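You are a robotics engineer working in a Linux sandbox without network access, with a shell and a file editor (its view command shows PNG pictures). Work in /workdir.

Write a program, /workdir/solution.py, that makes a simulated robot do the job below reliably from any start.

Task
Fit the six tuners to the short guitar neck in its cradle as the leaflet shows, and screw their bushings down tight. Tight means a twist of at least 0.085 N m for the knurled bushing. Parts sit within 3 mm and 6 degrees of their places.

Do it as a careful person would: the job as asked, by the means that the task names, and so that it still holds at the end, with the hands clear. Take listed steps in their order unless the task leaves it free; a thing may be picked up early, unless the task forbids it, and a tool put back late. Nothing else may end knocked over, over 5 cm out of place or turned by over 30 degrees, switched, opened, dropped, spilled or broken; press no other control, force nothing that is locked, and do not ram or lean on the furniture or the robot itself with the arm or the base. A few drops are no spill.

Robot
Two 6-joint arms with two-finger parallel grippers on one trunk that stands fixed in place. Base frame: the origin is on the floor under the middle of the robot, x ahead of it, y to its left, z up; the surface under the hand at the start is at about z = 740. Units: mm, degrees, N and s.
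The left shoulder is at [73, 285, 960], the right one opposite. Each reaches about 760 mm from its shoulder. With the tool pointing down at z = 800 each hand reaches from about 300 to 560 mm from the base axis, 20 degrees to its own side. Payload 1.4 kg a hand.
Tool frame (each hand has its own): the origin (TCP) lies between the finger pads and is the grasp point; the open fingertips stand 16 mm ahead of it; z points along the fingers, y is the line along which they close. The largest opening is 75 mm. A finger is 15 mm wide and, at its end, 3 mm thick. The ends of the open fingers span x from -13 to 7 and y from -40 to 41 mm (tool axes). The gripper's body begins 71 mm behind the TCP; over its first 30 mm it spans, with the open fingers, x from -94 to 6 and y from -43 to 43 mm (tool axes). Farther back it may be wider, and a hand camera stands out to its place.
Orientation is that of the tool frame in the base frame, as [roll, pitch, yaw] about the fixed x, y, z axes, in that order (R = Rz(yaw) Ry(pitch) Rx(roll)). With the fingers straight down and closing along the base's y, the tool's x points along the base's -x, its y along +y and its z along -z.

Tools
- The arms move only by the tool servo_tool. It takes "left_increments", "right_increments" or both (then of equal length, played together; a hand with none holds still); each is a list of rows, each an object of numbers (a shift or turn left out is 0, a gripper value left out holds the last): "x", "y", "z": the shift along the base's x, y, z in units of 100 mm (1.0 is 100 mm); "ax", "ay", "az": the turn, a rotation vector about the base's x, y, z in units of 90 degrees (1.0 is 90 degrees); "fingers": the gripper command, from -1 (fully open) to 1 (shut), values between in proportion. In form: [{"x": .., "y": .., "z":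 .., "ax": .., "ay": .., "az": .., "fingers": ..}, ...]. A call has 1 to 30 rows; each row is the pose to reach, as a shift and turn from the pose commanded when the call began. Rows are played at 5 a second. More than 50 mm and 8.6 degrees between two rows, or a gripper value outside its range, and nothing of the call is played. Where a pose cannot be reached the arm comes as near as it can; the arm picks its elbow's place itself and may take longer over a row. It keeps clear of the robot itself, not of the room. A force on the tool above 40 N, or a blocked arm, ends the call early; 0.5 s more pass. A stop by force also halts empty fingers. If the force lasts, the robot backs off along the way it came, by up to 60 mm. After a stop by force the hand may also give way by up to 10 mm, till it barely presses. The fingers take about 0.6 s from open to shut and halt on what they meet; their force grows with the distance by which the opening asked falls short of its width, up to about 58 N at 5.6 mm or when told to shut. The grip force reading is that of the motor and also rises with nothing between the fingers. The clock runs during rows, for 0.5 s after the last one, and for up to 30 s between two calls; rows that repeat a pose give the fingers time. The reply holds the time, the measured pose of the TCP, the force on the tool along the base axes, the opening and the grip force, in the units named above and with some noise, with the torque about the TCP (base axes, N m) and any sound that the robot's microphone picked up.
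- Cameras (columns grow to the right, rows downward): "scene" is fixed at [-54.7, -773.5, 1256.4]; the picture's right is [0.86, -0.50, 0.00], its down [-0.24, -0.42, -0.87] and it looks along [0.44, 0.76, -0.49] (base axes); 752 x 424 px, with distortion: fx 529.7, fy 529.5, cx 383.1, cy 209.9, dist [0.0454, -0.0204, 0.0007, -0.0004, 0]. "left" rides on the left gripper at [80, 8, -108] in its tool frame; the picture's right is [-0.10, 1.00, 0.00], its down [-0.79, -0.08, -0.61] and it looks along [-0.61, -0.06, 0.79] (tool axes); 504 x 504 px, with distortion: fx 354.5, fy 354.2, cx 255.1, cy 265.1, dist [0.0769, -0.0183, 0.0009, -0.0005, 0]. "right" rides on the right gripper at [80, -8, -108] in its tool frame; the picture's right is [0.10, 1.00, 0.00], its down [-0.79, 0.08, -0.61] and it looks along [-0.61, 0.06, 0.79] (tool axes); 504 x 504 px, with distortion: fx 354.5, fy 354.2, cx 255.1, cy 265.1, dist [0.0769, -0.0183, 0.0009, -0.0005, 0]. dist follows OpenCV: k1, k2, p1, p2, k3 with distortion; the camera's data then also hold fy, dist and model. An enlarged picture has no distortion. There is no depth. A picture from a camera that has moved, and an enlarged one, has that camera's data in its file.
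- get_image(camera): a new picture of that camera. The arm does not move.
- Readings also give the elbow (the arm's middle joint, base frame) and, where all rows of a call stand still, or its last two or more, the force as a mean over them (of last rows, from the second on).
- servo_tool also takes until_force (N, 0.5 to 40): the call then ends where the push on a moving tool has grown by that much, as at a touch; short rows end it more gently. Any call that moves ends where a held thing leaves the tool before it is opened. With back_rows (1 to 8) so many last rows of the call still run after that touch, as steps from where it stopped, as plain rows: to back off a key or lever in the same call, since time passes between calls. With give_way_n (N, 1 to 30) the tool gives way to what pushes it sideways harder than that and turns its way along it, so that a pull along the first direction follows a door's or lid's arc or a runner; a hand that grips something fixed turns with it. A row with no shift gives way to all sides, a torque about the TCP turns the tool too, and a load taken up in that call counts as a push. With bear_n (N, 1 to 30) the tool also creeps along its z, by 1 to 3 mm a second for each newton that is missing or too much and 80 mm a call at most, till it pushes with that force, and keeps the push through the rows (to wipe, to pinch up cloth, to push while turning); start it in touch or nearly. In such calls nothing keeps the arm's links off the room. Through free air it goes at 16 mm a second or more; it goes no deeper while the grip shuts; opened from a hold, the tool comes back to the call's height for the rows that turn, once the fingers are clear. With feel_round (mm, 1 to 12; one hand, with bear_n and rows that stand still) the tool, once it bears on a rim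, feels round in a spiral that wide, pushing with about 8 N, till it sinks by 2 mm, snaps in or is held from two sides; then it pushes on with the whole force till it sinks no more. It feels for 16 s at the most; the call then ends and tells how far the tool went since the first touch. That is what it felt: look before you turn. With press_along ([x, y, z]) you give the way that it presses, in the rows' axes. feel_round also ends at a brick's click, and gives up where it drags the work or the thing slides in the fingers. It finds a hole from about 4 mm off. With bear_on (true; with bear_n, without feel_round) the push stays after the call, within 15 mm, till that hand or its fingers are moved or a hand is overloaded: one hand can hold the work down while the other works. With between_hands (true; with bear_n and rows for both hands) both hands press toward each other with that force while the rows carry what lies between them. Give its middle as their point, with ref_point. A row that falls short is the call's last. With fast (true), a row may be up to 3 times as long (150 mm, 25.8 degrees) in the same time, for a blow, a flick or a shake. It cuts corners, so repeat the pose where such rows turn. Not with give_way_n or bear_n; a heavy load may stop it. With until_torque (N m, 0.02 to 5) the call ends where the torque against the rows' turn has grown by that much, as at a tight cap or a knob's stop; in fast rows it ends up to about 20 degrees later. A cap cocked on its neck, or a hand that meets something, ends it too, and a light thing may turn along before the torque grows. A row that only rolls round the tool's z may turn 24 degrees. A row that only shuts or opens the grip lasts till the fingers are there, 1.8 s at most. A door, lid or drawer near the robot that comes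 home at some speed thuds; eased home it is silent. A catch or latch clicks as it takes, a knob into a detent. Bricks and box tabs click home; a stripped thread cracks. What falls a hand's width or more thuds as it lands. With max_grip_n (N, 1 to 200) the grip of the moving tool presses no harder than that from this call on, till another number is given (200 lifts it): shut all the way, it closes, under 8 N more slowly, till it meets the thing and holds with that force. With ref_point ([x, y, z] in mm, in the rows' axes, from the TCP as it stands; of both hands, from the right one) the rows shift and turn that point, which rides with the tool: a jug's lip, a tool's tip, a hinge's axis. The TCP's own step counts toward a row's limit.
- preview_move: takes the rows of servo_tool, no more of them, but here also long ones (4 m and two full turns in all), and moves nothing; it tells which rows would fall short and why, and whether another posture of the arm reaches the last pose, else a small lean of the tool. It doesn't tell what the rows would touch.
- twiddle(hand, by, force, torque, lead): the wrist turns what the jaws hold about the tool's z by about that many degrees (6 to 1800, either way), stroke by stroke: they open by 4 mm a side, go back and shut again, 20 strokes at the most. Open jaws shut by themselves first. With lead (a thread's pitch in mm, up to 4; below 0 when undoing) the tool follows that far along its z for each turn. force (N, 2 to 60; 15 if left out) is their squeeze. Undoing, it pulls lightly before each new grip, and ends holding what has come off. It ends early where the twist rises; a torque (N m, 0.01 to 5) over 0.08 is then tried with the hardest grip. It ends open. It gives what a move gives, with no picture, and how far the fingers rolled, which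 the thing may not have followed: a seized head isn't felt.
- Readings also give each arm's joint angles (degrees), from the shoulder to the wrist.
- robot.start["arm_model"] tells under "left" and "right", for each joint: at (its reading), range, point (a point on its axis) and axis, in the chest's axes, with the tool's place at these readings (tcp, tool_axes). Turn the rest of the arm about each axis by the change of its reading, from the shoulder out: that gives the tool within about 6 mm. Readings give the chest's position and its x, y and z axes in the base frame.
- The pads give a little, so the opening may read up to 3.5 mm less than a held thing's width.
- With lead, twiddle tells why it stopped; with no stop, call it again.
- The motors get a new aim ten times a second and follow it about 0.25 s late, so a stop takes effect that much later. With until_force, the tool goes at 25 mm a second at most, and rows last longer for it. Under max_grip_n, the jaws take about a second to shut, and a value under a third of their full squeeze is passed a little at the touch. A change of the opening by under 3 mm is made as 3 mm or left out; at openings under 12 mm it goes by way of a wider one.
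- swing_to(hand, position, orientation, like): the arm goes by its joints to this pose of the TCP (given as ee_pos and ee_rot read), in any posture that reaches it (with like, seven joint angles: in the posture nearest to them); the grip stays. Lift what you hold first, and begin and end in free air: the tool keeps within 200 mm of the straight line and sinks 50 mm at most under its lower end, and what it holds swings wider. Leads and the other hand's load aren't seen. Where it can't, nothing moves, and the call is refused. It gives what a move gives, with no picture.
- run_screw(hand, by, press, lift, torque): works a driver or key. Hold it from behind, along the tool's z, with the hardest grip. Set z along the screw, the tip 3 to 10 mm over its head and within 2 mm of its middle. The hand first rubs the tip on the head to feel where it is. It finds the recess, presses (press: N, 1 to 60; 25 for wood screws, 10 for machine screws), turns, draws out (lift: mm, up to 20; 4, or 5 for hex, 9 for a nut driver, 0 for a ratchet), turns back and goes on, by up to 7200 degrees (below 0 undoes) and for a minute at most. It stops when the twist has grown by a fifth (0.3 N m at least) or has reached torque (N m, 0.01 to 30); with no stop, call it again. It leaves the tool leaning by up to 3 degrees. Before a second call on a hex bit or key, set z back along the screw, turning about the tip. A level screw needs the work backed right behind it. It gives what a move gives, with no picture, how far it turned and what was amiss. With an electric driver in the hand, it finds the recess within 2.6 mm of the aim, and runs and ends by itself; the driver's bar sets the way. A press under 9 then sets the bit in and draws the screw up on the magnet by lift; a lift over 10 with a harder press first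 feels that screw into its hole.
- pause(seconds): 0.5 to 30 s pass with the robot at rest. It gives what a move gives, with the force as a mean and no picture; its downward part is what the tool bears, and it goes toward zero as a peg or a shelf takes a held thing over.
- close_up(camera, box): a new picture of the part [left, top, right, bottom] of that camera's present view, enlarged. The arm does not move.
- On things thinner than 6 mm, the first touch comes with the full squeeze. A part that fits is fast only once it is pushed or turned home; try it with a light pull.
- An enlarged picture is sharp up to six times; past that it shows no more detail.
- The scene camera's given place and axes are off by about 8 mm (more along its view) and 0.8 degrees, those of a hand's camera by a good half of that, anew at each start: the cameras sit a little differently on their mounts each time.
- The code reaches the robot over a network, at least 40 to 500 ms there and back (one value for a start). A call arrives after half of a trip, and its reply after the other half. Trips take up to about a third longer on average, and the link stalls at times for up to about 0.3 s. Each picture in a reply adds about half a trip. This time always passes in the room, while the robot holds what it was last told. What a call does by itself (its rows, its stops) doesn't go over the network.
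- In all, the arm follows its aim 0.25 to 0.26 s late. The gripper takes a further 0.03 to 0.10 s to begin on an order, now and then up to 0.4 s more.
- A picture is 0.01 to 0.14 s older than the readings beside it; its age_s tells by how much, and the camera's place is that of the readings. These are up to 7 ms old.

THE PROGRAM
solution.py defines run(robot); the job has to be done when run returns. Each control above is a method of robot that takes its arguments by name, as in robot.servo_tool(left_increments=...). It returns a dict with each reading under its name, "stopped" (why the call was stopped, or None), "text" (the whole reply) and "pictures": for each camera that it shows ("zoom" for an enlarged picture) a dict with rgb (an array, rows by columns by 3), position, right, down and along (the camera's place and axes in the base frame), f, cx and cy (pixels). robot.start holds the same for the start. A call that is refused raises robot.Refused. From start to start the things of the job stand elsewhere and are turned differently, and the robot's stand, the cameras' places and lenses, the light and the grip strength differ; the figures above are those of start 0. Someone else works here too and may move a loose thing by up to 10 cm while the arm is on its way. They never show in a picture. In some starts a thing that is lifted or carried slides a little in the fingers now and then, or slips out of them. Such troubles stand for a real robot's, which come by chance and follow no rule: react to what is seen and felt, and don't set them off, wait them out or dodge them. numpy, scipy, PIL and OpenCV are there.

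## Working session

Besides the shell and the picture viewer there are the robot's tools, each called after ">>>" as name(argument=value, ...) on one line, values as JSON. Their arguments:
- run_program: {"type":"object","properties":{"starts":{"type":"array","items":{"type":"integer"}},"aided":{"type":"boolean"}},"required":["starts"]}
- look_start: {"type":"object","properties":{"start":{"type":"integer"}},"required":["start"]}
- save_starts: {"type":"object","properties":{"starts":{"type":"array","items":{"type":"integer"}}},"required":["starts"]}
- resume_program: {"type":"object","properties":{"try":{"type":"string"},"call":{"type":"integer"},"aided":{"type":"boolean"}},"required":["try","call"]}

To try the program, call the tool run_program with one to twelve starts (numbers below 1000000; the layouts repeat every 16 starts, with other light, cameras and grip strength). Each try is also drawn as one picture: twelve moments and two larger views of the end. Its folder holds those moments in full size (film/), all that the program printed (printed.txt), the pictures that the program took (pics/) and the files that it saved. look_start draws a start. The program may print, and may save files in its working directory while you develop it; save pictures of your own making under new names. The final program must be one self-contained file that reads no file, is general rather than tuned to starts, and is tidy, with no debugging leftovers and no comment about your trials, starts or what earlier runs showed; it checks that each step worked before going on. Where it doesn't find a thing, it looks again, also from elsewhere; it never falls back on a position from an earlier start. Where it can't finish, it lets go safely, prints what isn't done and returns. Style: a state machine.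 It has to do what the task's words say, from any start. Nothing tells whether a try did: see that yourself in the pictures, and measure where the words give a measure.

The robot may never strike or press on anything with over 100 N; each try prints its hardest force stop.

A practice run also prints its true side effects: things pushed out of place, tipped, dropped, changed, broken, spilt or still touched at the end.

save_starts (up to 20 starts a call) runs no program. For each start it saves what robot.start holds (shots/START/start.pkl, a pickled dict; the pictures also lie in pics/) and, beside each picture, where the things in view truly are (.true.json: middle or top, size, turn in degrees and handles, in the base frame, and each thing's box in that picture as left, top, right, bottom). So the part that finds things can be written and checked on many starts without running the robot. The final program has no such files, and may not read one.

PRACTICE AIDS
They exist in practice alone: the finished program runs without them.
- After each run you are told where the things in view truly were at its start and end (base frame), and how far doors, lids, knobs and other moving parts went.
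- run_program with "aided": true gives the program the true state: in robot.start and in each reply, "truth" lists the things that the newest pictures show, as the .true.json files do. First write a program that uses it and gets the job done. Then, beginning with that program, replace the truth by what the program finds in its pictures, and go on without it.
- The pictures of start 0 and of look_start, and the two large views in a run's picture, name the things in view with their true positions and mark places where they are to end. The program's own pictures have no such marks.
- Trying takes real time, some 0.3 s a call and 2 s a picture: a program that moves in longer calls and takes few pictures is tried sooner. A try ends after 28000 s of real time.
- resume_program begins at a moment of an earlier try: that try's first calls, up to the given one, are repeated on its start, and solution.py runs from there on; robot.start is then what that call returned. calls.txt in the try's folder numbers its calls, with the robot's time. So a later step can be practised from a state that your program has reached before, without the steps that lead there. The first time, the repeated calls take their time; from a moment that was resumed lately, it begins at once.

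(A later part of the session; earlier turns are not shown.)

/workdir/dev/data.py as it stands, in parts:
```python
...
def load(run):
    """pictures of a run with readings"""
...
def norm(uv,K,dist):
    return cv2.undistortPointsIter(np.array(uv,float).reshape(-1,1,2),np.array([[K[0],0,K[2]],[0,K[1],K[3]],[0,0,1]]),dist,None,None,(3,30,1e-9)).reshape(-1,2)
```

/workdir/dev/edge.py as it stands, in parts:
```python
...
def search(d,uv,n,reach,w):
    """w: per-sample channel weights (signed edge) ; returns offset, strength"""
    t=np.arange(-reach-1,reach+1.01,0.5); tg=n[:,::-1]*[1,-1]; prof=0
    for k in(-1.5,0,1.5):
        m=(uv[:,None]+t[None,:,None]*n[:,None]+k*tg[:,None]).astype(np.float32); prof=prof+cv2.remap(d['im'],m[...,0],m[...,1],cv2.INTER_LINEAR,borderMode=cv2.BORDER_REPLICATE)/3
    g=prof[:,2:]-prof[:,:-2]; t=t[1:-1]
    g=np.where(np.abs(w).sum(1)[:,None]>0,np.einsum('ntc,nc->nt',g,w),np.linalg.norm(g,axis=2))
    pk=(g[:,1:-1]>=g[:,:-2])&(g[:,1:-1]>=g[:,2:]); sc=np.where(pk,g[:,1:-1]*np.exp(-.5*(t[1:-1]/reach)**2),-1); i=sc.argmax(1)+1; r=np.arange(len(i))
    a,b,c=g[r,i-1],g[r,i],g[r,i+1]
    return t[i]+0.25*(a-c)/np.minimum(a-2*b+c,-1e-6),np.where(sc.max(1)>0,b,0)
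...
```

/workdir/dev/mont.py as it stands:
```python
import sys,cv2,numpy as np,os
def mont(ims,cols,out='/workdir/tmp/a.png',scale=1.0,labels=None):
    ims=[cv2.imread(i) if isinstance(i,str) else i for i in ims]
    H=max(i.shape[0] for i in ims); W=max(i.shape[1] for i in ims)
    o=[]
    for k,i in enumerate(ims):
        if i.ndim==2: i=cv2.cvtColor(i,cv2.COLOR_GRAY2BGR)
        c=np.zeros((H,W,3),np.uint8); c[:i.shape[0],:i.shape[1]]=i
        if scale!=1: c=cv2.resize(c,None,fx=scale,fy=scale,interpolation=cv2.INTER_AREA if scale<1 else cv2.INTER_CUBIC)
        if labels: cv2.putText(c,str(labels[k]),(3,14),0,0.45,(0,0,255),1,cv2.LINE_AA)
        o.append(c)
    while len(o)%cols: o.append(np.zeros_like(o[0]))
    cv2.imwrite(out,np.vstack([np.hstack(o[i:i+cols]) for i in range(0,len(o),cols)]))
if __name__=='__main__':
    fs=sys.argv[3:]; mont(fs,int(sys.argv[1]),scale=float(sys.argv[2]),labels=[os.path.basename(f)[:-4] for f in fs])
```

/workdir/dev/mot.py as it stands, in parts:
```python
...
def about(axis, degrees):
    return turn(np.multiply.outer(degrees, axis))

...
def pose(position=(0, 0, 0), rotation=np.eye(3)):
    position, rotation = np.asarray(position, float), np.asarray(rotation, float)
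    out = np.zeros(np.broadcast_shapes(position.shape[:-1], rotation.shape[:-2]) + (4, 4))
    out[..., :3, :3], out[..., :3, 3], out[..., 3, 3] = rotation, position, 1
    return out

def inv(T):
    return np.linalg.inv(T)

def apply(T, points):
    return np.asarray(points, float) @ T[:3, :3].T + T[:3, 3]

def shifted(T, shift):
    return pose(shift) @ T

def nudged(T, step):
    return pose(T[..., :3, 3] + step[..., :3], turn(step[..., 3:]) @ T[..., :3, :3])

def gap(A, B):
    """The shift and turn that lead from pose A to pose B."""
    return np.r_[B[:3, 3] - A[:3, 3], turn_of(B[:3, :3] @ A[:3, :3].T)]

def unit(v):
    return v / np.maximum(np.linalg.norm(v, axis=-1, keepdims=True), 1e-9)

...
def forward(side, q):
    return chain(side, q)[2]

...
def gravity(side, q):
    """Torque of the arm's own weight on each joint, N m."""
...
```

View /workdir/tmp/a.png

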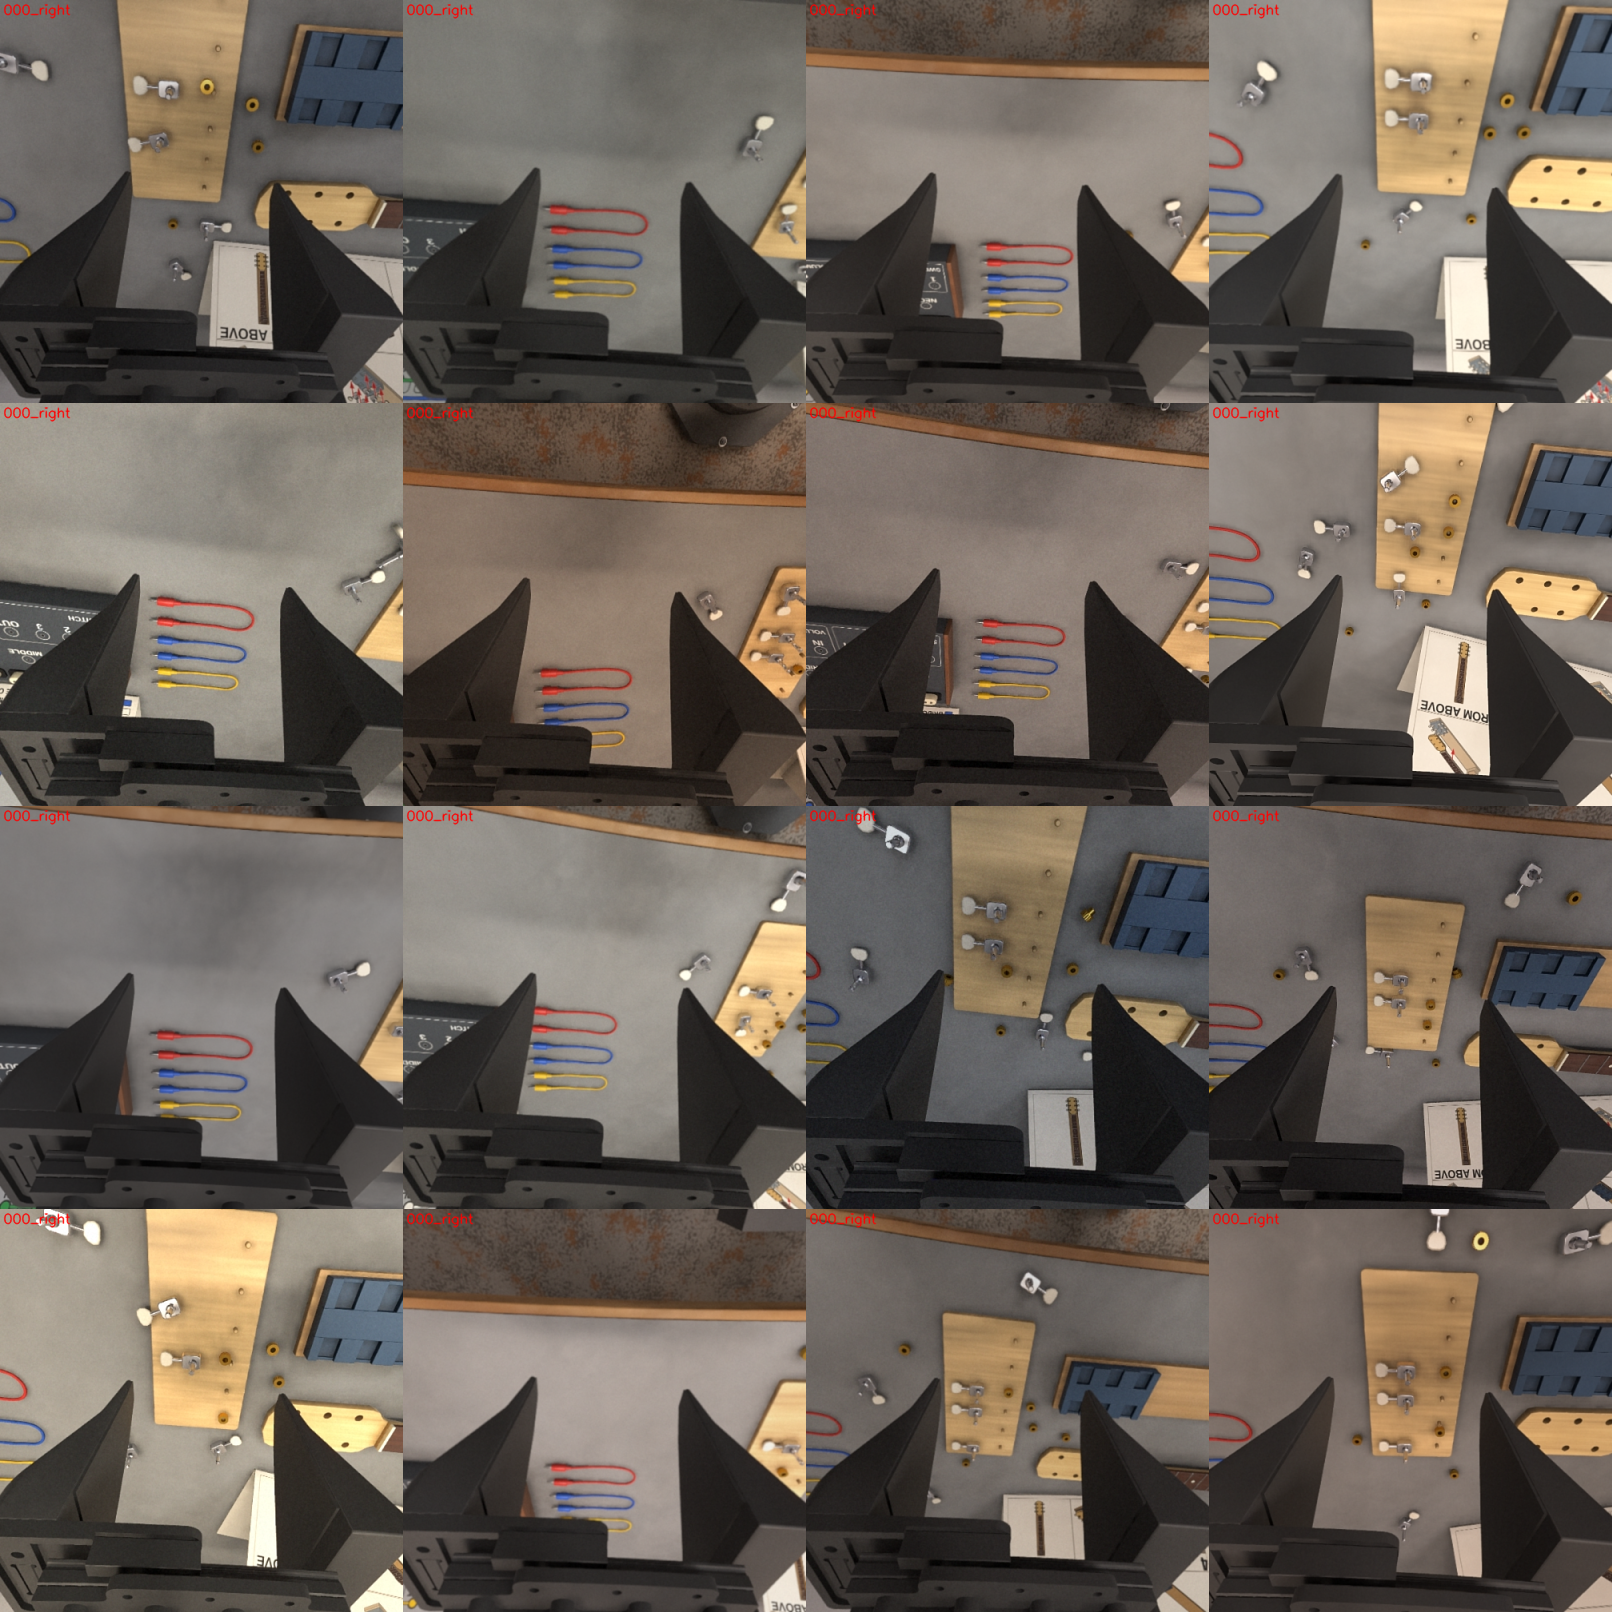

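>>> save_starts(starts=[16,32,48,17,33,20,36,22,38,29,45,26])

```text
shots/16: start.pkl, pics/000_scene.true.json, pics/000_right.true.json, pics/000_left.true.json
shots/32: start.pkl, pics/000_scene.true.json, pics/000_right.true.json, pics/000_left.true.json
shots/48: start.pkl, pics/000_scene.true.json, pics/000_right.true.json, pics/000_left.true.json
shots/17: start.pkl, pics/000_scene.true.json, pics/000_right.true.json, pics/000_left.true.json
shots/33: start.pkl, pics/000_scene.true.json, pics/000_right.true.json, pics/000_left.true.json
shots/20: start.pkl, pics/000_scene.true.json, pics/000_right.true.json, pics/000_left.true.json
shots/36: start.pkl, pics/000_scene.true.json, pics/000_right.true.json, pics/000_left.true.json
shots/22: start.pkl, pics/000_scene.true.json, pics/000_right.true.json, pics/000_left.true.json
shots/38: start.pkl, pics/000_scene.true.json, pics/000_right.true.json, pics/000_left.true.json
shots/29: start.pkl, pics/000_scene.true.json, pics/000_right.true.json, pics/000_left.true.json
shots/45: start.pkl, pics/000_scene.true.json, pics/000_right.true.json, pics/000_left.true.json
shots/26: start.pkl, pics/000_scene.true.json, pics/000_right.true.json, pics/000_left.true.json
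```

```bash
cd /workdir; python3 dev/mont.py 4 0.7 $(for i in 16 32 48 17 33 20 36 22 38 29 45 26; do echo shots/$i/pics/000_right.png; done); python3 - <<'EOF'
import json,glob
import numpy as np
for s in list(range(16))+[16,32,29]:
    T={}
    for f in glob.glob(f'shots/{s}/pics/*.true.json'):
        for t in json.load(open(f))['things']: T[(t['name'],tuple(t['centre']))]=t
    def fm(t): return '(%d,%d,%d %d%s)'%(*t['centre'],t.get('yaw',0),(' T%d'%t['tilt']) if t.get('tilt') else '')
    print(s,' '.join(n[:4]+fm(t) for n in('neck cradle','short guitar neck','tuner board','tuner leaflet') for t in T.values() if t['name']==n))
    print('   T',' '.join(fm(t) for t in T.values() if t['name']=='sealed tuner'))
    print('   B',' '.join(fm(t) for t in T.values() if 'bushing' in t['name']))
EOF
```

```text
0 neck(317,120,765 -90) shor(472,124,753 -88) tune(357,-285,749 -90) tune(663,-21,873 -93)
   T (332,-445,760 -9) (625,-275,760 -54) (337,-310,769 180) (397,-320,769 -163) (207,-170,760 -8) (526,-226,760 -2)
   B (215,-1,746 -2) (347,-204,746 155) (331,-257,755 -41) (396,-188,746 -160) (525,-289,746 -42)
1 neck(317,220,765 -90) shor(478,216,753 -91)
   T (272,-192,769 171) (189,12,760 29) (337,-210,769 180) (398,-228,769 106) (287,-312,760 85) (499,-135,760 16)
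   B (204,-252,746 -144) (465,-302,746 110) (340,-163,755 -79) (423,-161,755 -30) (393,-74,746 38) (521,-220,746 137)
2 neck(417,270,765 -90) shor(571,246,753 -90)
   T (328,1,760 -58) (499,8,760 18) (430,-171,769 -51) (477,-160,769 -180) (434,-239,760 115) (628,-175,760 150)
   B (480,-290,746 42) (531,-143,755 155) (447,-100,755 -135) (483,-77,755 -129) (526,-80,755 157) (620,-96,746 -178)
3 neck(317,220,765 -90) shor(459,227,753 -91) tune(357,-185,749 -90)
   T (196,-18,760 94) (355,-365,760 50) (337,-210,769 180) (377,-210,769 180) (239,-285,760 -14) (518,-203,760 48)
   B (183,-213,746 -38) (588,-266,746 62) (353,-103,746 69) (388,-73,746 -33) (391,-112,746 27) (524,-108,746 -66)
4 neck(317,220,765 -90) shor(473,210,753 -95)
   T (298,-286,749 47 T90) (199,-193,760 -3) (337,-210,769 -180) (377,-210,769 -180) (348,-293,760 38) (442,-146,769 128)
   B (241,76,746 135) (603,-213,746 156) (337,-149,755 90) (368,-110,746 100) (368,-152,755 -157) (532,-130,746 79)
5 neck(417,270,765 -90) shor(569,258,753 -84)
   T (393,-269,760 -50) (300,1,760 115) (437,-160,769 -180) (477,-160,769 -180) (376,-171,769 -81) (602,-109,762 -141 T23)
   B (315,229,746 96) (708,-85,746 16) (465,-50,746 -29) (428,-106,755 -134) (504,-96,755 169) (614,-162,746 -65)
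6 neck(417,320,765 -90) shor(529,351,753 -89)
   T (380,-188,760 0) (501,-220,760 -54) (437,-110,769 -180) (477,-110,769 -180) (292,-34,760 164) (579,-97,769 -4)
   B (314,131,746 90) (623,30,746 -147) (525,14,746 43) (477,-49,755 90) (517,-49,755 90) (607,-25,746 -175 T180)
7 neck(317,170,765 -90) shor(472,176,753 -92) tune(357,-235,749 -90)
   T (454,-398,760 -105) (227,-181,764 -40 T10) (316,-268,769 39) (377,-260,769 180) (395,-355,760 180) (471,-258,769 93)
   B (580,-339,746 -162) (197,-245,746 -14) (337,-199,755 90) (377,-199,755 90) (410,-240,755 -99) (506,-212,746 -178 T180)
8 neck(367,270,765 -90) shor(523,279,753 -96)
   T (238,-4,760 7) (350,-266,760 27) (387,-160,769 180) (424,-161,769 1) (543,-242,760 177) (573,-101,760 -137)
   B (292,38,746 -161) (234,-142,746 26) (408,-56,746 122) (459,-107,755 142) (378,-108,755 -79) (506,-56,746 -77)
9 neck(367,220,765 -90) shor(491,256,753 -93) tune(407,-185,749 -90)
   T (683,-214,760 -46) (359,-314,760 -124) (387,-210,769 180) (455,-199,769 -76) (243,-233,760 -97) (570,-195,760 55)
   B (580,-85,746 118) (569,-5,746 122) (446,-137,755 -135) (455,-87,746 -87) (423,-97,746 -135) (492,-138,755 -21)
10 neck(317,270,765 -90) shor(469,261,753 -90) tune(357,-135,749 -90)
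   T (284,-257,760 161) (432,-309,760 85) (337,-160,769 -180) (377,-160,769 -180) (542,31,760 -166) (496,-64,760 88)
   B (226,-34,746 10) (437,-203,747 73 T92) (332,-46,747 -126 T90) (399,-47,746 79) (408,-128,755 175) (513,-125,746 8)
11 neck(417,120,765 -90) shor(573,121,753 -90) tune(457,-285,749 -90)
   T (586,-416,760 -143) (307,-165,760 -109) (437,-310,769 180) (477,-310,769 180) (431,-426,760 -79) (591,-323,763 165 T8)
   B (450,-466,746 153) (315,-101,746 -145) (424,-218,747 -58 T90) (477,-249,755 90) (517,-249,755 90) (613,-221,746 170)
12 neck(317,270,765 -90) shor(468,258,753 -91) tune(357,-135,749 -90)
   T (191,66,760 -4) (258,-263,760 -10) (323,-185,769 -156) (377,-160,769 -180) (529,-237,760 111) (513,-88,760 36)
   B (180,-117,746 -30) (357,-52,746 -89) (400,-34,746 159) (370,-107,755 136) (457,-99,755 90)
13 neck(417,170,765 -90) shor(566,180,753 -97)
   T (367,-169,769 37) (708,-308,760 125) (437,-260,769 180) (498,-284,769 72) (328,-80,760 35) (631,-204,760 -63)
   B (759,-302,746 -97) (293,-283,746 -34) (492,-236,755 -32) (456,-154,746 -42) (517,-144,746 -85) (606,-253,746 -61)
14 neck(417,120,765 -90) shor(602,124,753 -92) tune(457,-285,749 -90)
   T (291,-230,760 -25) (461,-450,760 -71) (437,-310,769 180) (477,-310,769 180) (716,-376,760 -59) (557,-310,769 180)
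   B (527,-135,746 -127) (388,-396,746 -159) (437,-249,755 90) (466,-209,746 -150) (510,-197,746 -87) (608,-308,746 -103)
15 neck(367,170,765 -90) shor(482,205,753 -90) tune(407,-235,749 -90)
   T (240,-220,760 -91) (691,-235,760 57) (387,-260,769 -180) (427,-260,769 -180) (252,-78,760 13) (507,-260,769 -180)
   B (503,-315,746 136) (255,-179,746 -153) (387,-199,755 90) (477,-198,755 -99) (449,-124,746 -171) (569,-165,746 155)
16 neck(317,120,765 -90) shor(472,124,753 -88) tune(357,-285,749 -90) tune(663,-21,873 -93)
   T (332,-445,760 -9) (625,-275,760 -54) (337,-310,769 180) (397,-320,769 -163) (207,-170,760 -8) (526,-226,760 -2)
   B (215,-1,746 -2) (347,-204,746 155) (331,-257,755 -41) (396,-188,746 -160) (525,-289,746 -42)
32 neck(317,120,765 -90) shor(472,124,753 -88) tune(357,-285,749 -90) tune(663,-21,873 -93)
   T (332,-445,760 -9) (625,-275,760 -54) (337,-310,769 180) (397,-320,769 -163) (207,-170,760 -8) (526,-226,760 -2)
   B (215,-1,746 -2) (347,-204,746 155) (331,-257,755 -41) (396,-188,746 -160) (525,-289,746 -42)
29 neck(417,170,765 -90) shor(566,180,753 -97) tune(457,-235,749 -90)
   T (367,-169,769 37) (708,-308,760 125) (437,-260,769 180) (498,-284,769 72) (328,-80,760 35) (631,-204,760 -63)
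   B (759,-302,746 -97) (293,-283,746 -34) (492,-236,755 -32) (456,-154,746 -42) (517,-144,746 -85) (606,-253,746 -61)
```

View /workdir/tmp/a.png

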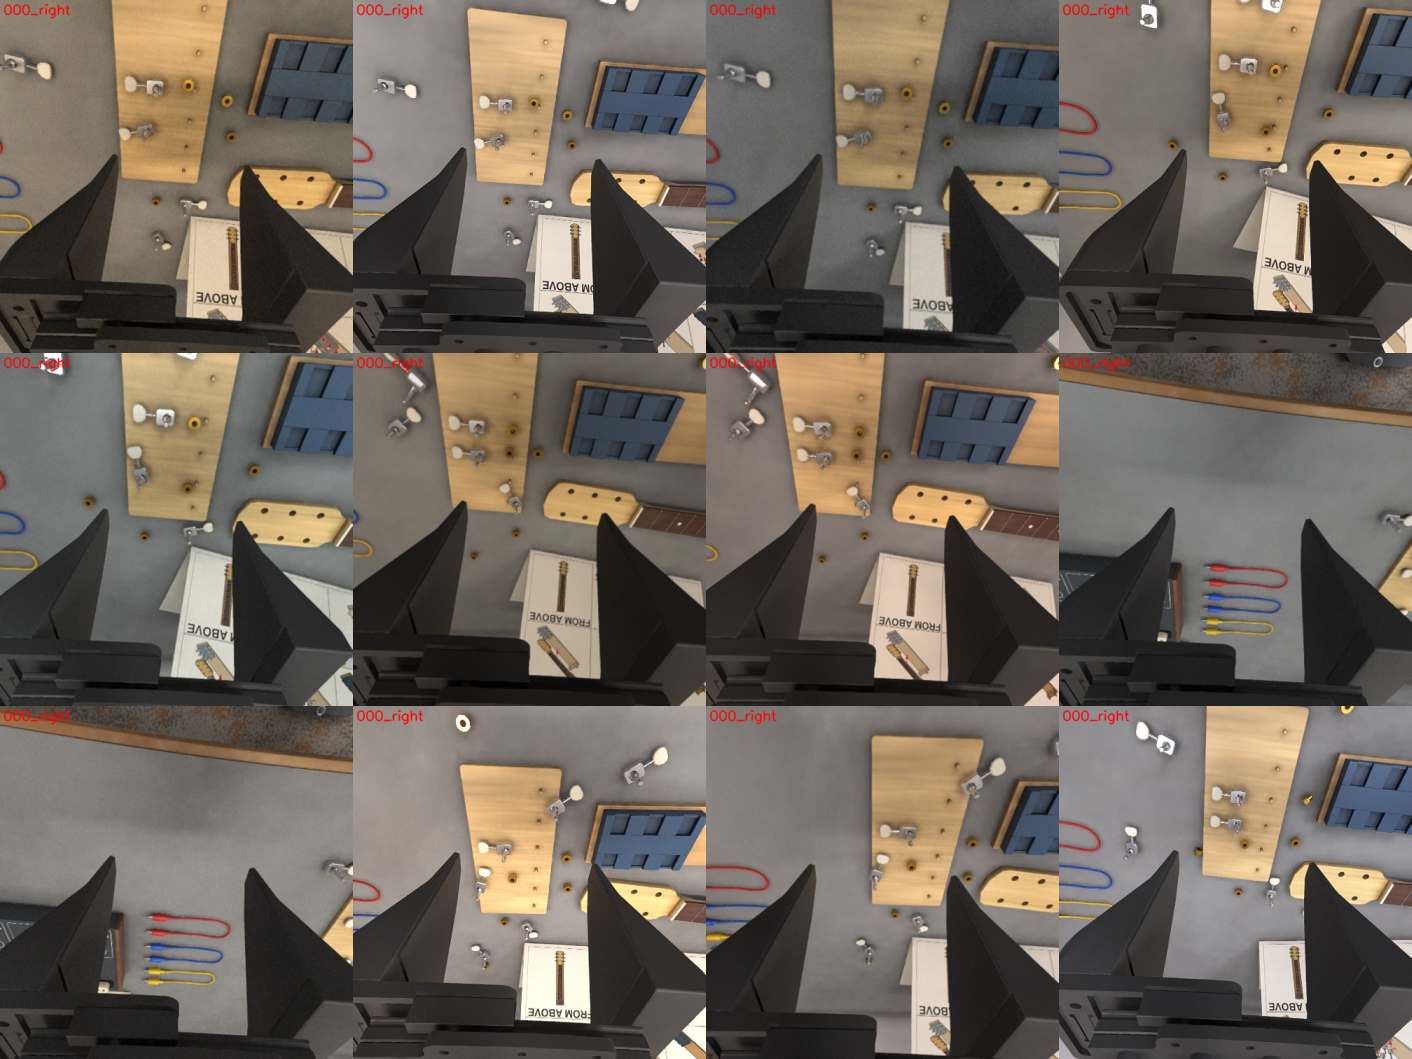

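```bash
cd /workdir; cat > dev/vis.py <<'EOF'
from mot import *
from scipy.spatial import ConvexHull

BRIGHT, BLUE, WARM, ANY = np.ones(3) / 3 ** 0.5, np.array([0, 0, 1.0]), np.array([1, 0, -1.0]) / 2 ** 0.5, np.zeros(3)

def box(low, high):
    return np.array(np.meshgrid(*zip(low, high))).reshape(3, -1).T.astype(float)

def lathe(*rings, sides=24):
    """Corners of a turned solid round z, from (radius, height) rings."""
    a = np.arange(sides) * 2 * np.pi / sides
    return np.vstack([np.c_[r * np.cos(a), r * np.sin(a), np.full(sides, z)] for r, z in rings])

def slab(outline, *levels):
    """Corners of a flat solid, from its outline and (inset, height) levels."""
    outline = np.array(outline, float)
    middle, half = (outline.max(0) + outline.min(0)) / 2, np.ptp(outline, axis=0) / 2
    return np.vstack([np.c_[middle + (outline - middle) * (1 - inset / half), np.full(len(outline), z)] for inset, z in levels])

def rounded(low, high, radius):
    a = np.radians([0, 30, 60, 90])
    arc = radius * (np.c_[np.cos(a), np.sin(a)] - 1)
    return np.vstack([arc * sign + np.where(np.array(sign) > 0, high, low) for sign in ((1, 1), (1, -1), (-1, 1), (-1, -1))])

def mirrored(half):
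    return np.vstack([half, np.multiply(half, [1, -1])])

class Shape:
    """Convex solids with sample points along their edges. Each solid is (corners, inside), where inside is
    the colour in which it exceeds what lies behind its outline."""

    def __init__(self, solids, spacing=1.5, crease=35, marks=()):
        self.corners = np.vstack([corners for corners, _ in solids])
        self.planes, rows = [], list(marks)
        for number, (corners, inside) in enumerate(solids):
            hull = ConvexHull(corners)
            self.planes.append(np.unique(hull.equations.round(6), axis=0))
            for face, others in enumerate(hull.neighbors):
                for k, other in enumerate(others):
                    n1, n2 = hull.equations[[face, other], :3]
                    if face < other and n1 @ n2 < 0.99999 and inside is not None:
                        a, b = hull.points[np.delete(hull.simplices[face], k)]
                        rows.append(edge(a, b, n1, n2, inside, n1 @ n2 < np.cos(np.radians(crease)), spacing))
        if rows:
            self.point, self.along, self.n1, self.n2, self.inside, rest = np.split(np.vstack(rows), [3, 6, 9, 12, 15], axis=1)
            self.sharp, self.length = rest[:, 0] > 0, rest[:, 1]

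    def hides(self, points, eye, grown=-0.05):
        hidden = np.zeros(len(points), bool)
        for planes in self.planes:
            here, there = points @ planes[:, :3].T + planes[:, 3] - grown, planes[:, :3] @ eye + planes[:, 3] - grown
            cross = here / np.where(here == there, 1e-9, here - there)
            enter, leave = np.where(here > 0, cross, 0).max(1), np.where(there > 0, cross, 1).min(1)
            hidden |= (enter < leave) & ~((here > 0) & (there > 0)).any(1)
        return hidden

def edge(a, b, n1, n2, inside, sharp, spacing):
    length = np.linalg.norm(np.subtract(b, a))
    count = max(1, round(length / spacing))
    points = a + np.outer((np.arange(count) + 0.5) / count, np.subtract(b, a))
    return np.c_[points, np.tile(np.r_[np.subtract(b, a) / length, n1, n2, inside, sharp, length / count / spacing], (count, 1))]

class View:
    """An undistorted picture with its camera's pose and the things that stand in its way."""

    def __init__(self, picture, camera, screens=()):
        self.rgb = picture["rgb"]
        self.f, self.centre = picture["f"], np.array([picture["cx"], picture["cy"]])
        self.camera, self.screens = camera, list(screens)
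        self.size = np.array(self.rgb.shape[1::-1])
        self.image = cv2.GaussianBlur(np.sqrt(self.rgb.astype(np.float32)), (0, 0), 0.8)

    def project(self, points):
        c = (points - self.camera[:3, 3]) @ self.camera[:3, :3]
        return self.centre + self.f * c[..., :2] / np.maximum(c[..., 2:], 1)

    def rays(self, pixels):
        pixels = np.asarray(pixels, float)
        return unit(np.concatenate([(pixels - self.centre) / self.f, np.ones_like(pixels[..., :1])], -1) @ self.camera[:3, :3].T)

    def at_height(self, pixels, z):
        rays = self.rays(pixels)
        return self.camera[:3, 3] + rays * (z - self.camera[2, 3]) / np.minimum(rays[..., 2:], -1e-3)

    def scale(self, point):
        """Pixels per millimetre at a point."""
        return self.f / max((point - self.camera[:3, 3]) @ self.camera[:3, 2], 1)

    def shows(self, points, border=4):
        pixels = self.project(points)
        seen = ((pixels > border) & (pixels < self.size - border)).all(-1)
        for shape, T, grown in self.screens:
            back = inv(T)
            seen &= ~shape.hides(apply(back, points), apply(back, self.camera[:3, 3]), grown)
        return seen

    def edges(self, shape, T):
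        """The visible edge samples of a shape: indices, pixels, outward normals and expected colour step."""
        eye = apply(inv(T), self.camera[:3, 3])
        sight = unit(eye - shape.point)
        f1, f2 = (shape.n1 * sight).sum(1), (shape.n2 * sight).sum(1)
        outline = (f1 > 0) != (f2 > 0)
        index = np.flatnonzero(outline | shape.sharp & (f1 > 0.1) & (f2 > 0.1))
        index = index[~shape.hides(shape.point[index], eye)]
        index = index[self.shows(apply(T, shape.point[index]))]
        point = shape.point[index]
        pixels = self.project(apply(T, point))
        normal = unit(self.project(apply(T, point + 0.1 * shape.along[index])) - pixels)[:, ::-1] * [1, -1]
        outward = self.project(apply(T, point + 0.1 * (shape.n1[index] + shape.n2[index]))) - pixels
        normal *= np.where((normal * outward).sum(1) < 0, -1, 1)[:, None]
        return index, pixels, normal, -shape.inside[index] * outline[index, None]

    def sample(self, pixels):
        pixels = pixels.astype(np.float32)
        return cv2.remap(self.image, pixels[..., 0], pixels[..., 1], cv2.INTER_LINEAR, borderMode=cv2.BORDER_REPLICATE)

    def seek(self, pixels, normal, colour, reach):
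        """The offset along each normal at which the expected colour step is found, and its strength."""
        step = max(reach / 12, 0.5)
        half = max(1, round(1.2 / step))
        t = np.arange(-np.ceil(reach / step) - half - 1, np.ceil(reach / step) + half + 2) * step
        line = pixels[:, None] + t[:, None] * normal[:, None]
        across = normal[:, None, ::-1] * [1, -1]
        profile = sum(self.sample(line + k * across) for k in (-2, 0, 2)) / 3
        change, t = profile[:, 2 * half:] - profile[:, :-2 * half], t[half:-half]
        power = np.where(colour.any(1)[:, None], np.einsum("ntc,nc->nt", change, colour), np.linalg.norm(change, axis=2))
        a, b, c = power[:, :-2], power[:, 1:-1], power[:, 2:]
        merit = np.where((b >= a) & (b >= c), b * np.exp(-(t[1:-1] / reach) ** 2), 0)
        pick = np.arange(len(pixels)), merit.argmax(1)
        offset = t[1:-1][pick[1]] + step / 2 * (a - c)[pick] / np.minimum((a - 2 * b + c)[pick], -1e-6)
        return offset, np.where(merit[pick] > 0, b[pick], 0)

def overlay(view,items,scale=1):
    im=cv2.resize(np.ascontiguousarray(view.rgb[...,::-1]),None,fx=scale,fy=scale,interpolation=cv2.INTER_CUBIC)
    for shape,T in items:
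        idx,px,n,col=view.edges(shape,T)
        for p,c in zip(px,col): cv2.circle(im,tuple(((p+.5)*scale*16-8).astype(int)),14,(0,0,255) if c.any() else (0,255,0),-1,cv2.LINE_AA,4)
    return im

def fit(shape, T, views, spread, reaches, prior=None, axes=np.eye(3)):
    """Moves pose T till the shape's edges lie on those in the views. spread is how far it may lie from
    the prior (mm and degrees, along the given axes); reaches are the search widths in mm."""
    prior = T if prior is None else prior
    weight = np.kron(np.eye(2), axes.T) / np.reshape(spread, (6, 1))
    for reach in reaches:
        rows, misses, trust = [np.zeros((0, 6))], [np.zeros(0)], [np.zeros(0)]
        for view in views:
            index, pixels, normal, colour = view.edges(shape, T)
            if len(index) == 0:
                continue
            scale = view.scale(T[:3, 3])
            offset, strength = view.seek(pixels, normal, colour, max(reach * scale, 1.2))
            points = shape.point[index]
            moves = [view.project(apply(nudged(T, 0.01 * e), points)) - pixels for e in np.eye(6)]
            rows.append((np.array(moves) * normal).sum(2).T / 0.01 / scale)
            misses.append(offset / scale)
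            trust.append(np.clip(strength / 0.8, 0, 1) ** 2 * shape.length[index] * np.where(colour.any(1), 1, 0.4))
        J, miss, trust = np.vstack(rows), np.concatenate(misses), np.concatenate(trust)
        step, sigma = np.zeros(6), reach / 3
        for _ in range(4):
            w = trust / (1 + ((miss - J @ step) / sigma) ** 2) / (3 * sigma) ** 2
            info = J.T * w @ J
            step = np.linalg.solve(info + weight.T @ weight, J.T * w @ miss + weight.T @ weight @ gap(T, prior))
        T = nudged(T, step)
    return T, info
EOF
cat > dev/shapes.py <<'EOF'
from vis import *
BUTTON=mirrored([(24,4.5),(26.5,8),(32,9.5),(37,8),(39,3.5)])
def tuner(h=11,bev=1.0,rad=3,ct=17,cr=4.5,ch=1.6,bz=5.5,bt=3,bb=1.2,bi=1.3,B=BUTTON):
    shaft=lathe((2,13),(2,25),sides=12)[:,[2,0,1]]+[0,0,bz]
    return Shape([(slab(rounded((-9,-9),(13,9),rad),(bev,0),(0,bev),(0,h-bev),(bev,h)),ANY),
     (lathe((cr,h),(cr,ct),(3,ct+ch)),ANY),(lathe((3,ct+ch),(3,38.6),(2,40)),ANY),(shaft,ANY),
     (slab(B,(bi,bz-bt),(0,bz-bt+bb),(0,bz+bt-bb),(bi,bz+bt)),BLUE)],spacing=1.0)
EOF
cat > dev/t1.py <<'EOF'
from shapes import *
import data,pickle,json
from mont import mont
np.set_printoptions(precision=2,suppress=True,linewidth=190)
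Y0=np.load('/workdir/tmp/y_right.npy')
def oldviews(run):
    out=[]
    for d in data.load(run):
        if d['h']!='right' or 'zoom' not in d['name']: continue
        q=d['q']; T=shifted(forward('right',q+Y0[:6]+Y0[6:12]*gravity('right',q)),Y0[24:27]); M=inv(pose(d['p'],d['R']))@pose(d['pc'],Rotation.from_matrix(d['Rc']).as_matrix())
        out.append(View(dict(d['c'],rgb=cv2.imread(d['f'])[...,::-1]),T@nudged(M,Y0[12:18]))); out[-1].name=d['name']; out[-1].tool=T
    return out
if __name__=='__main__':
    V=oldviews('runs/006_start0')[:6]; S=tuner()
    p=V[0].at_height([175,105],751); print(p)
    T=pose([*p[:2],740],about(Z,81))
    T,_=fit(S,T,V[:5],[5,5,2,1,1,10],[4,3,2,1,1,.5,.5]); print(T)
    ims=[]
    for v in V[:5]:
        T1,_=fit(S,T,[v],[.7,.7,.7,.3,.3,.3],[1.5,1,.5,.5]); print(gap(T,T1)); ims.append(overlay(v,[(S,T1)],1.25))
    mont(ims,3)
EOF
python3 dev/t1.py
```

```text
[ 330.58 -463.16  751.  ]
[[   0.14   -0.99    0.01  329.72]
 [   0.99    0.14    0.   -463.11]
 [  -0.01    0.01    1.    736.74]
 [   0.      0.      0.      1.  ]]
[-0.18 -0.33 -0.33 -0.07  0.08 -0.04]
[-0.13 -0.13  0.09  0.01 -0.04  0.02]
[-1.    0.39 -0.18 -0.07 -0.04 -0.13]
[ 0.22  0.16 -0.33 -0.01  0.06 -0.03]
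[ 0.23  0.75  0.42  0.02 -0.08 -0.  ]
```

View /workdir/tmp/a.png

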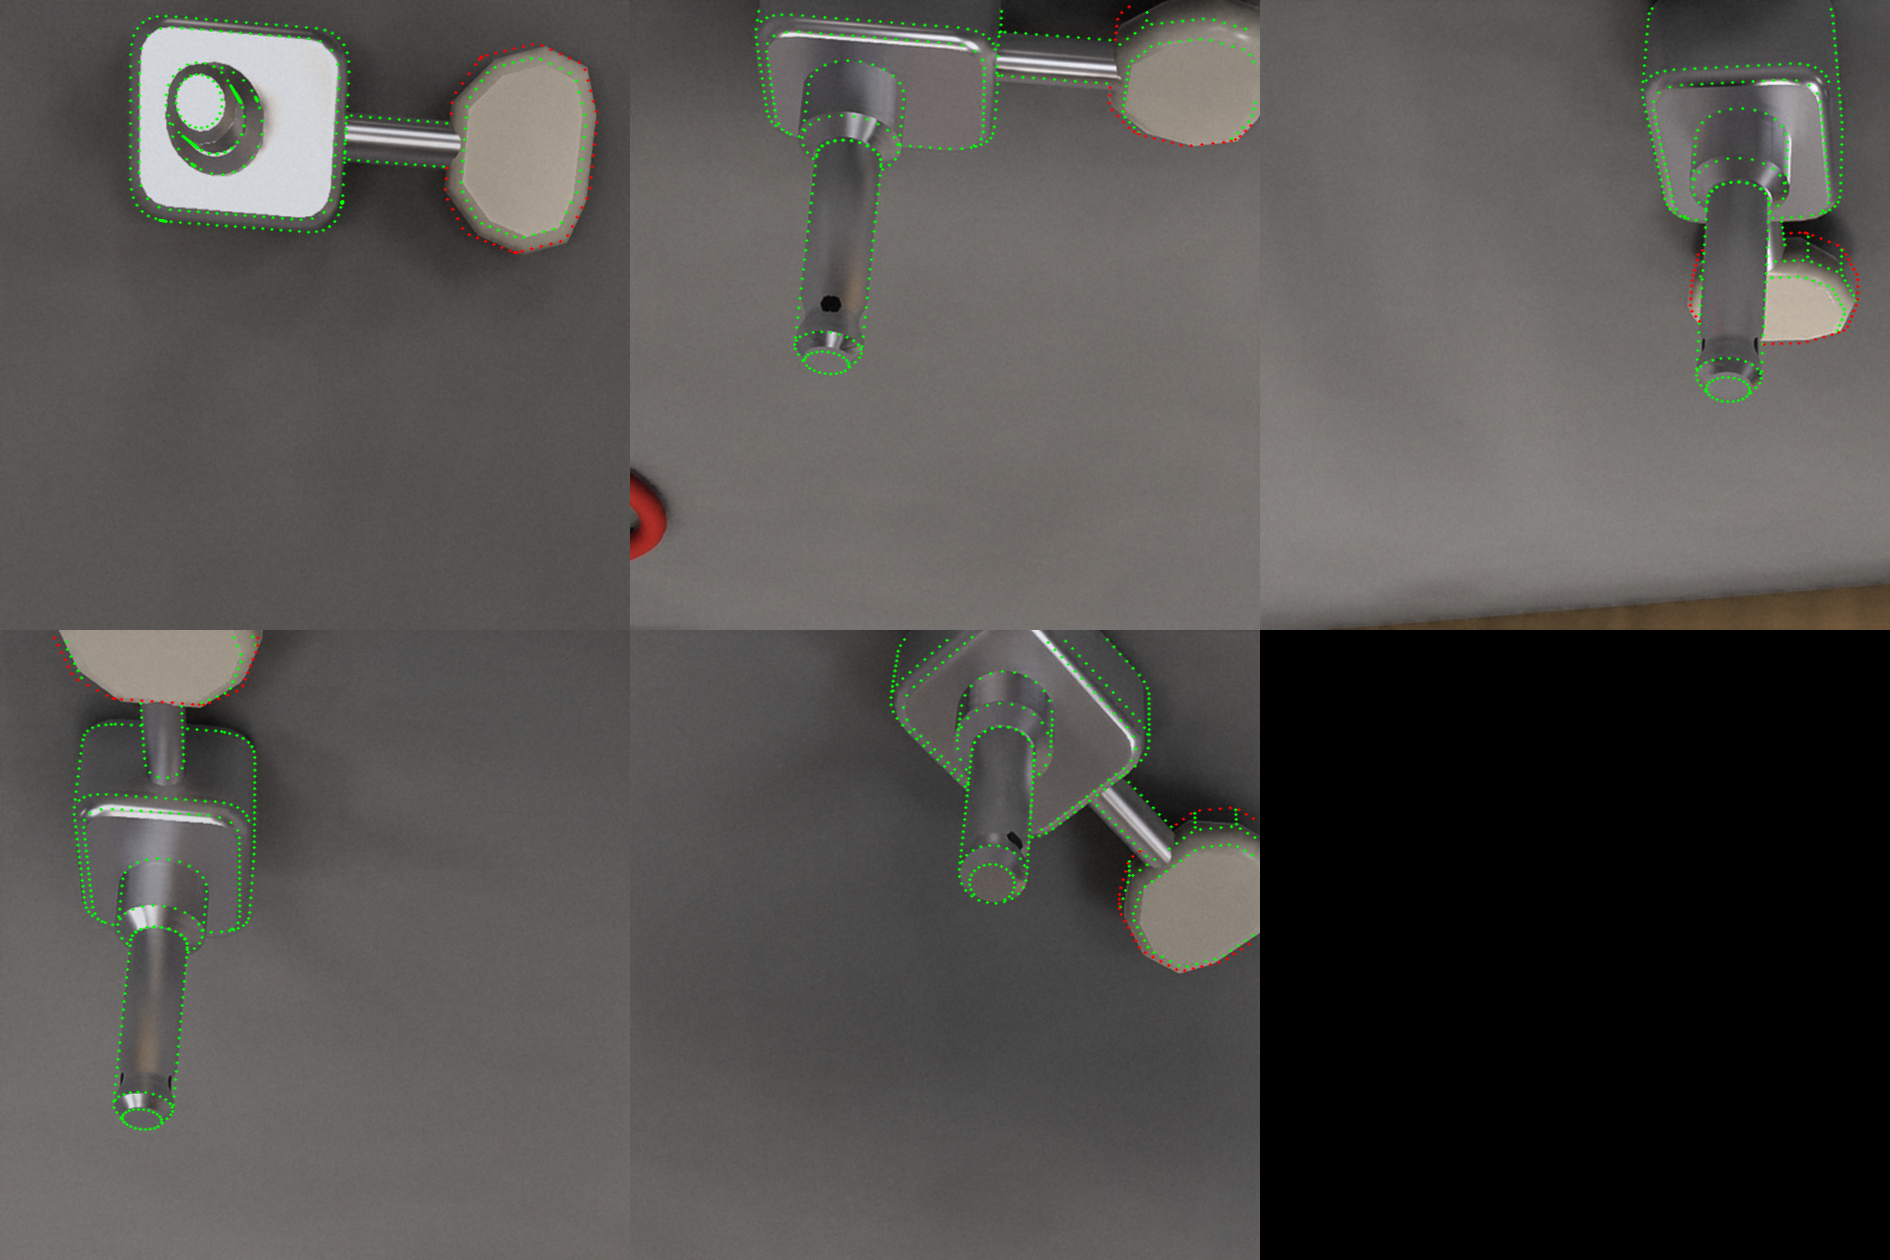

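```bash
cd /workdir; cat >> dev/shapes.py <<'EOF'
def finger_solids(width,tx=5.6,t0=2.0,t1=5.5,zk=-12,t2=21,zr=-50,i1=0.3,i2=2.6,xb=-6):
    out=[]
    tip=np.vstack([box((xb,0,16),(tx,t0,16)),box((xb-(16-zk),i1,zk),(tx,t1,zk))])
    root=np.vstack([box((xb-(16-zk),i1,zk),(tx,t1,zk)),box((-72,i2,zr),(tx,t2,zr))])
    for s in(-1,1):
        for c in(tip,root): out.append(((c+[0,width/2,0])*[1,s,1],-BRIGHT))
    return out
EOF
cat > dev/t2.py <<'EOF'
from t1 import *
def undist(d):
    im=cv2.imread(d['f'])[...,::-1]; c=dict(d['c'])
    if 'zoom' not in d['name']:
        K=np.array([[d['K'][0],0,d['K'][2]],[0,d['K'][1],d['K'][3]],[0,0,1]]); im=cv2.undistort(np.ascontiguousarray(im),K,d['dist'])
    c['rgb']=im; return c
D=data.load('runs/009_start0')
ims=[]
for h,dm in(('right',Y0[12:18]),('left',np.array([-1,-3.2,5.2,-0.63,0.24,0.07]))):
    Ds=[d for d in D[:18] if d['h']==h]
    for d in [Ds[i] for i in(0,2,4,6)]:
        M=nudged(inv(pose(d['p'],d['R']))@pose(d['pc'],Rotation.from_matrix(d['Rc']).as_matrix()),dm)
        v=View(undist(d),M); S=Shape(finger_solids(d['r'][h+'_gripper_width']),crease=100)
        T,_=fit(S,np.eye(4),[v],[2,2,2,.1,.1,.1],[3,2,1,.5]); print(h,d['name'],T[:3,3])
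        ims.append(overlay(v,[(S,T)],1))
mont(ims,4)
EOF
python3 dev/t2.py
```

```text
right 005_right [ 1.98  0.6  -0.73]
right 010_right [ 2.37 -0.1  -0.23]
right 013_zoom [2.04 0.7  1.56]
right 017_zoom [2.26 0.4  1.25]
left 022_left [2.87 0.21 1.19]
left 027_left [3.8  0.25 1.19]
left 030_zoom [-0.29  0.44  1.78]
left 034_zoom [-0.17  0.5   1.26]
```

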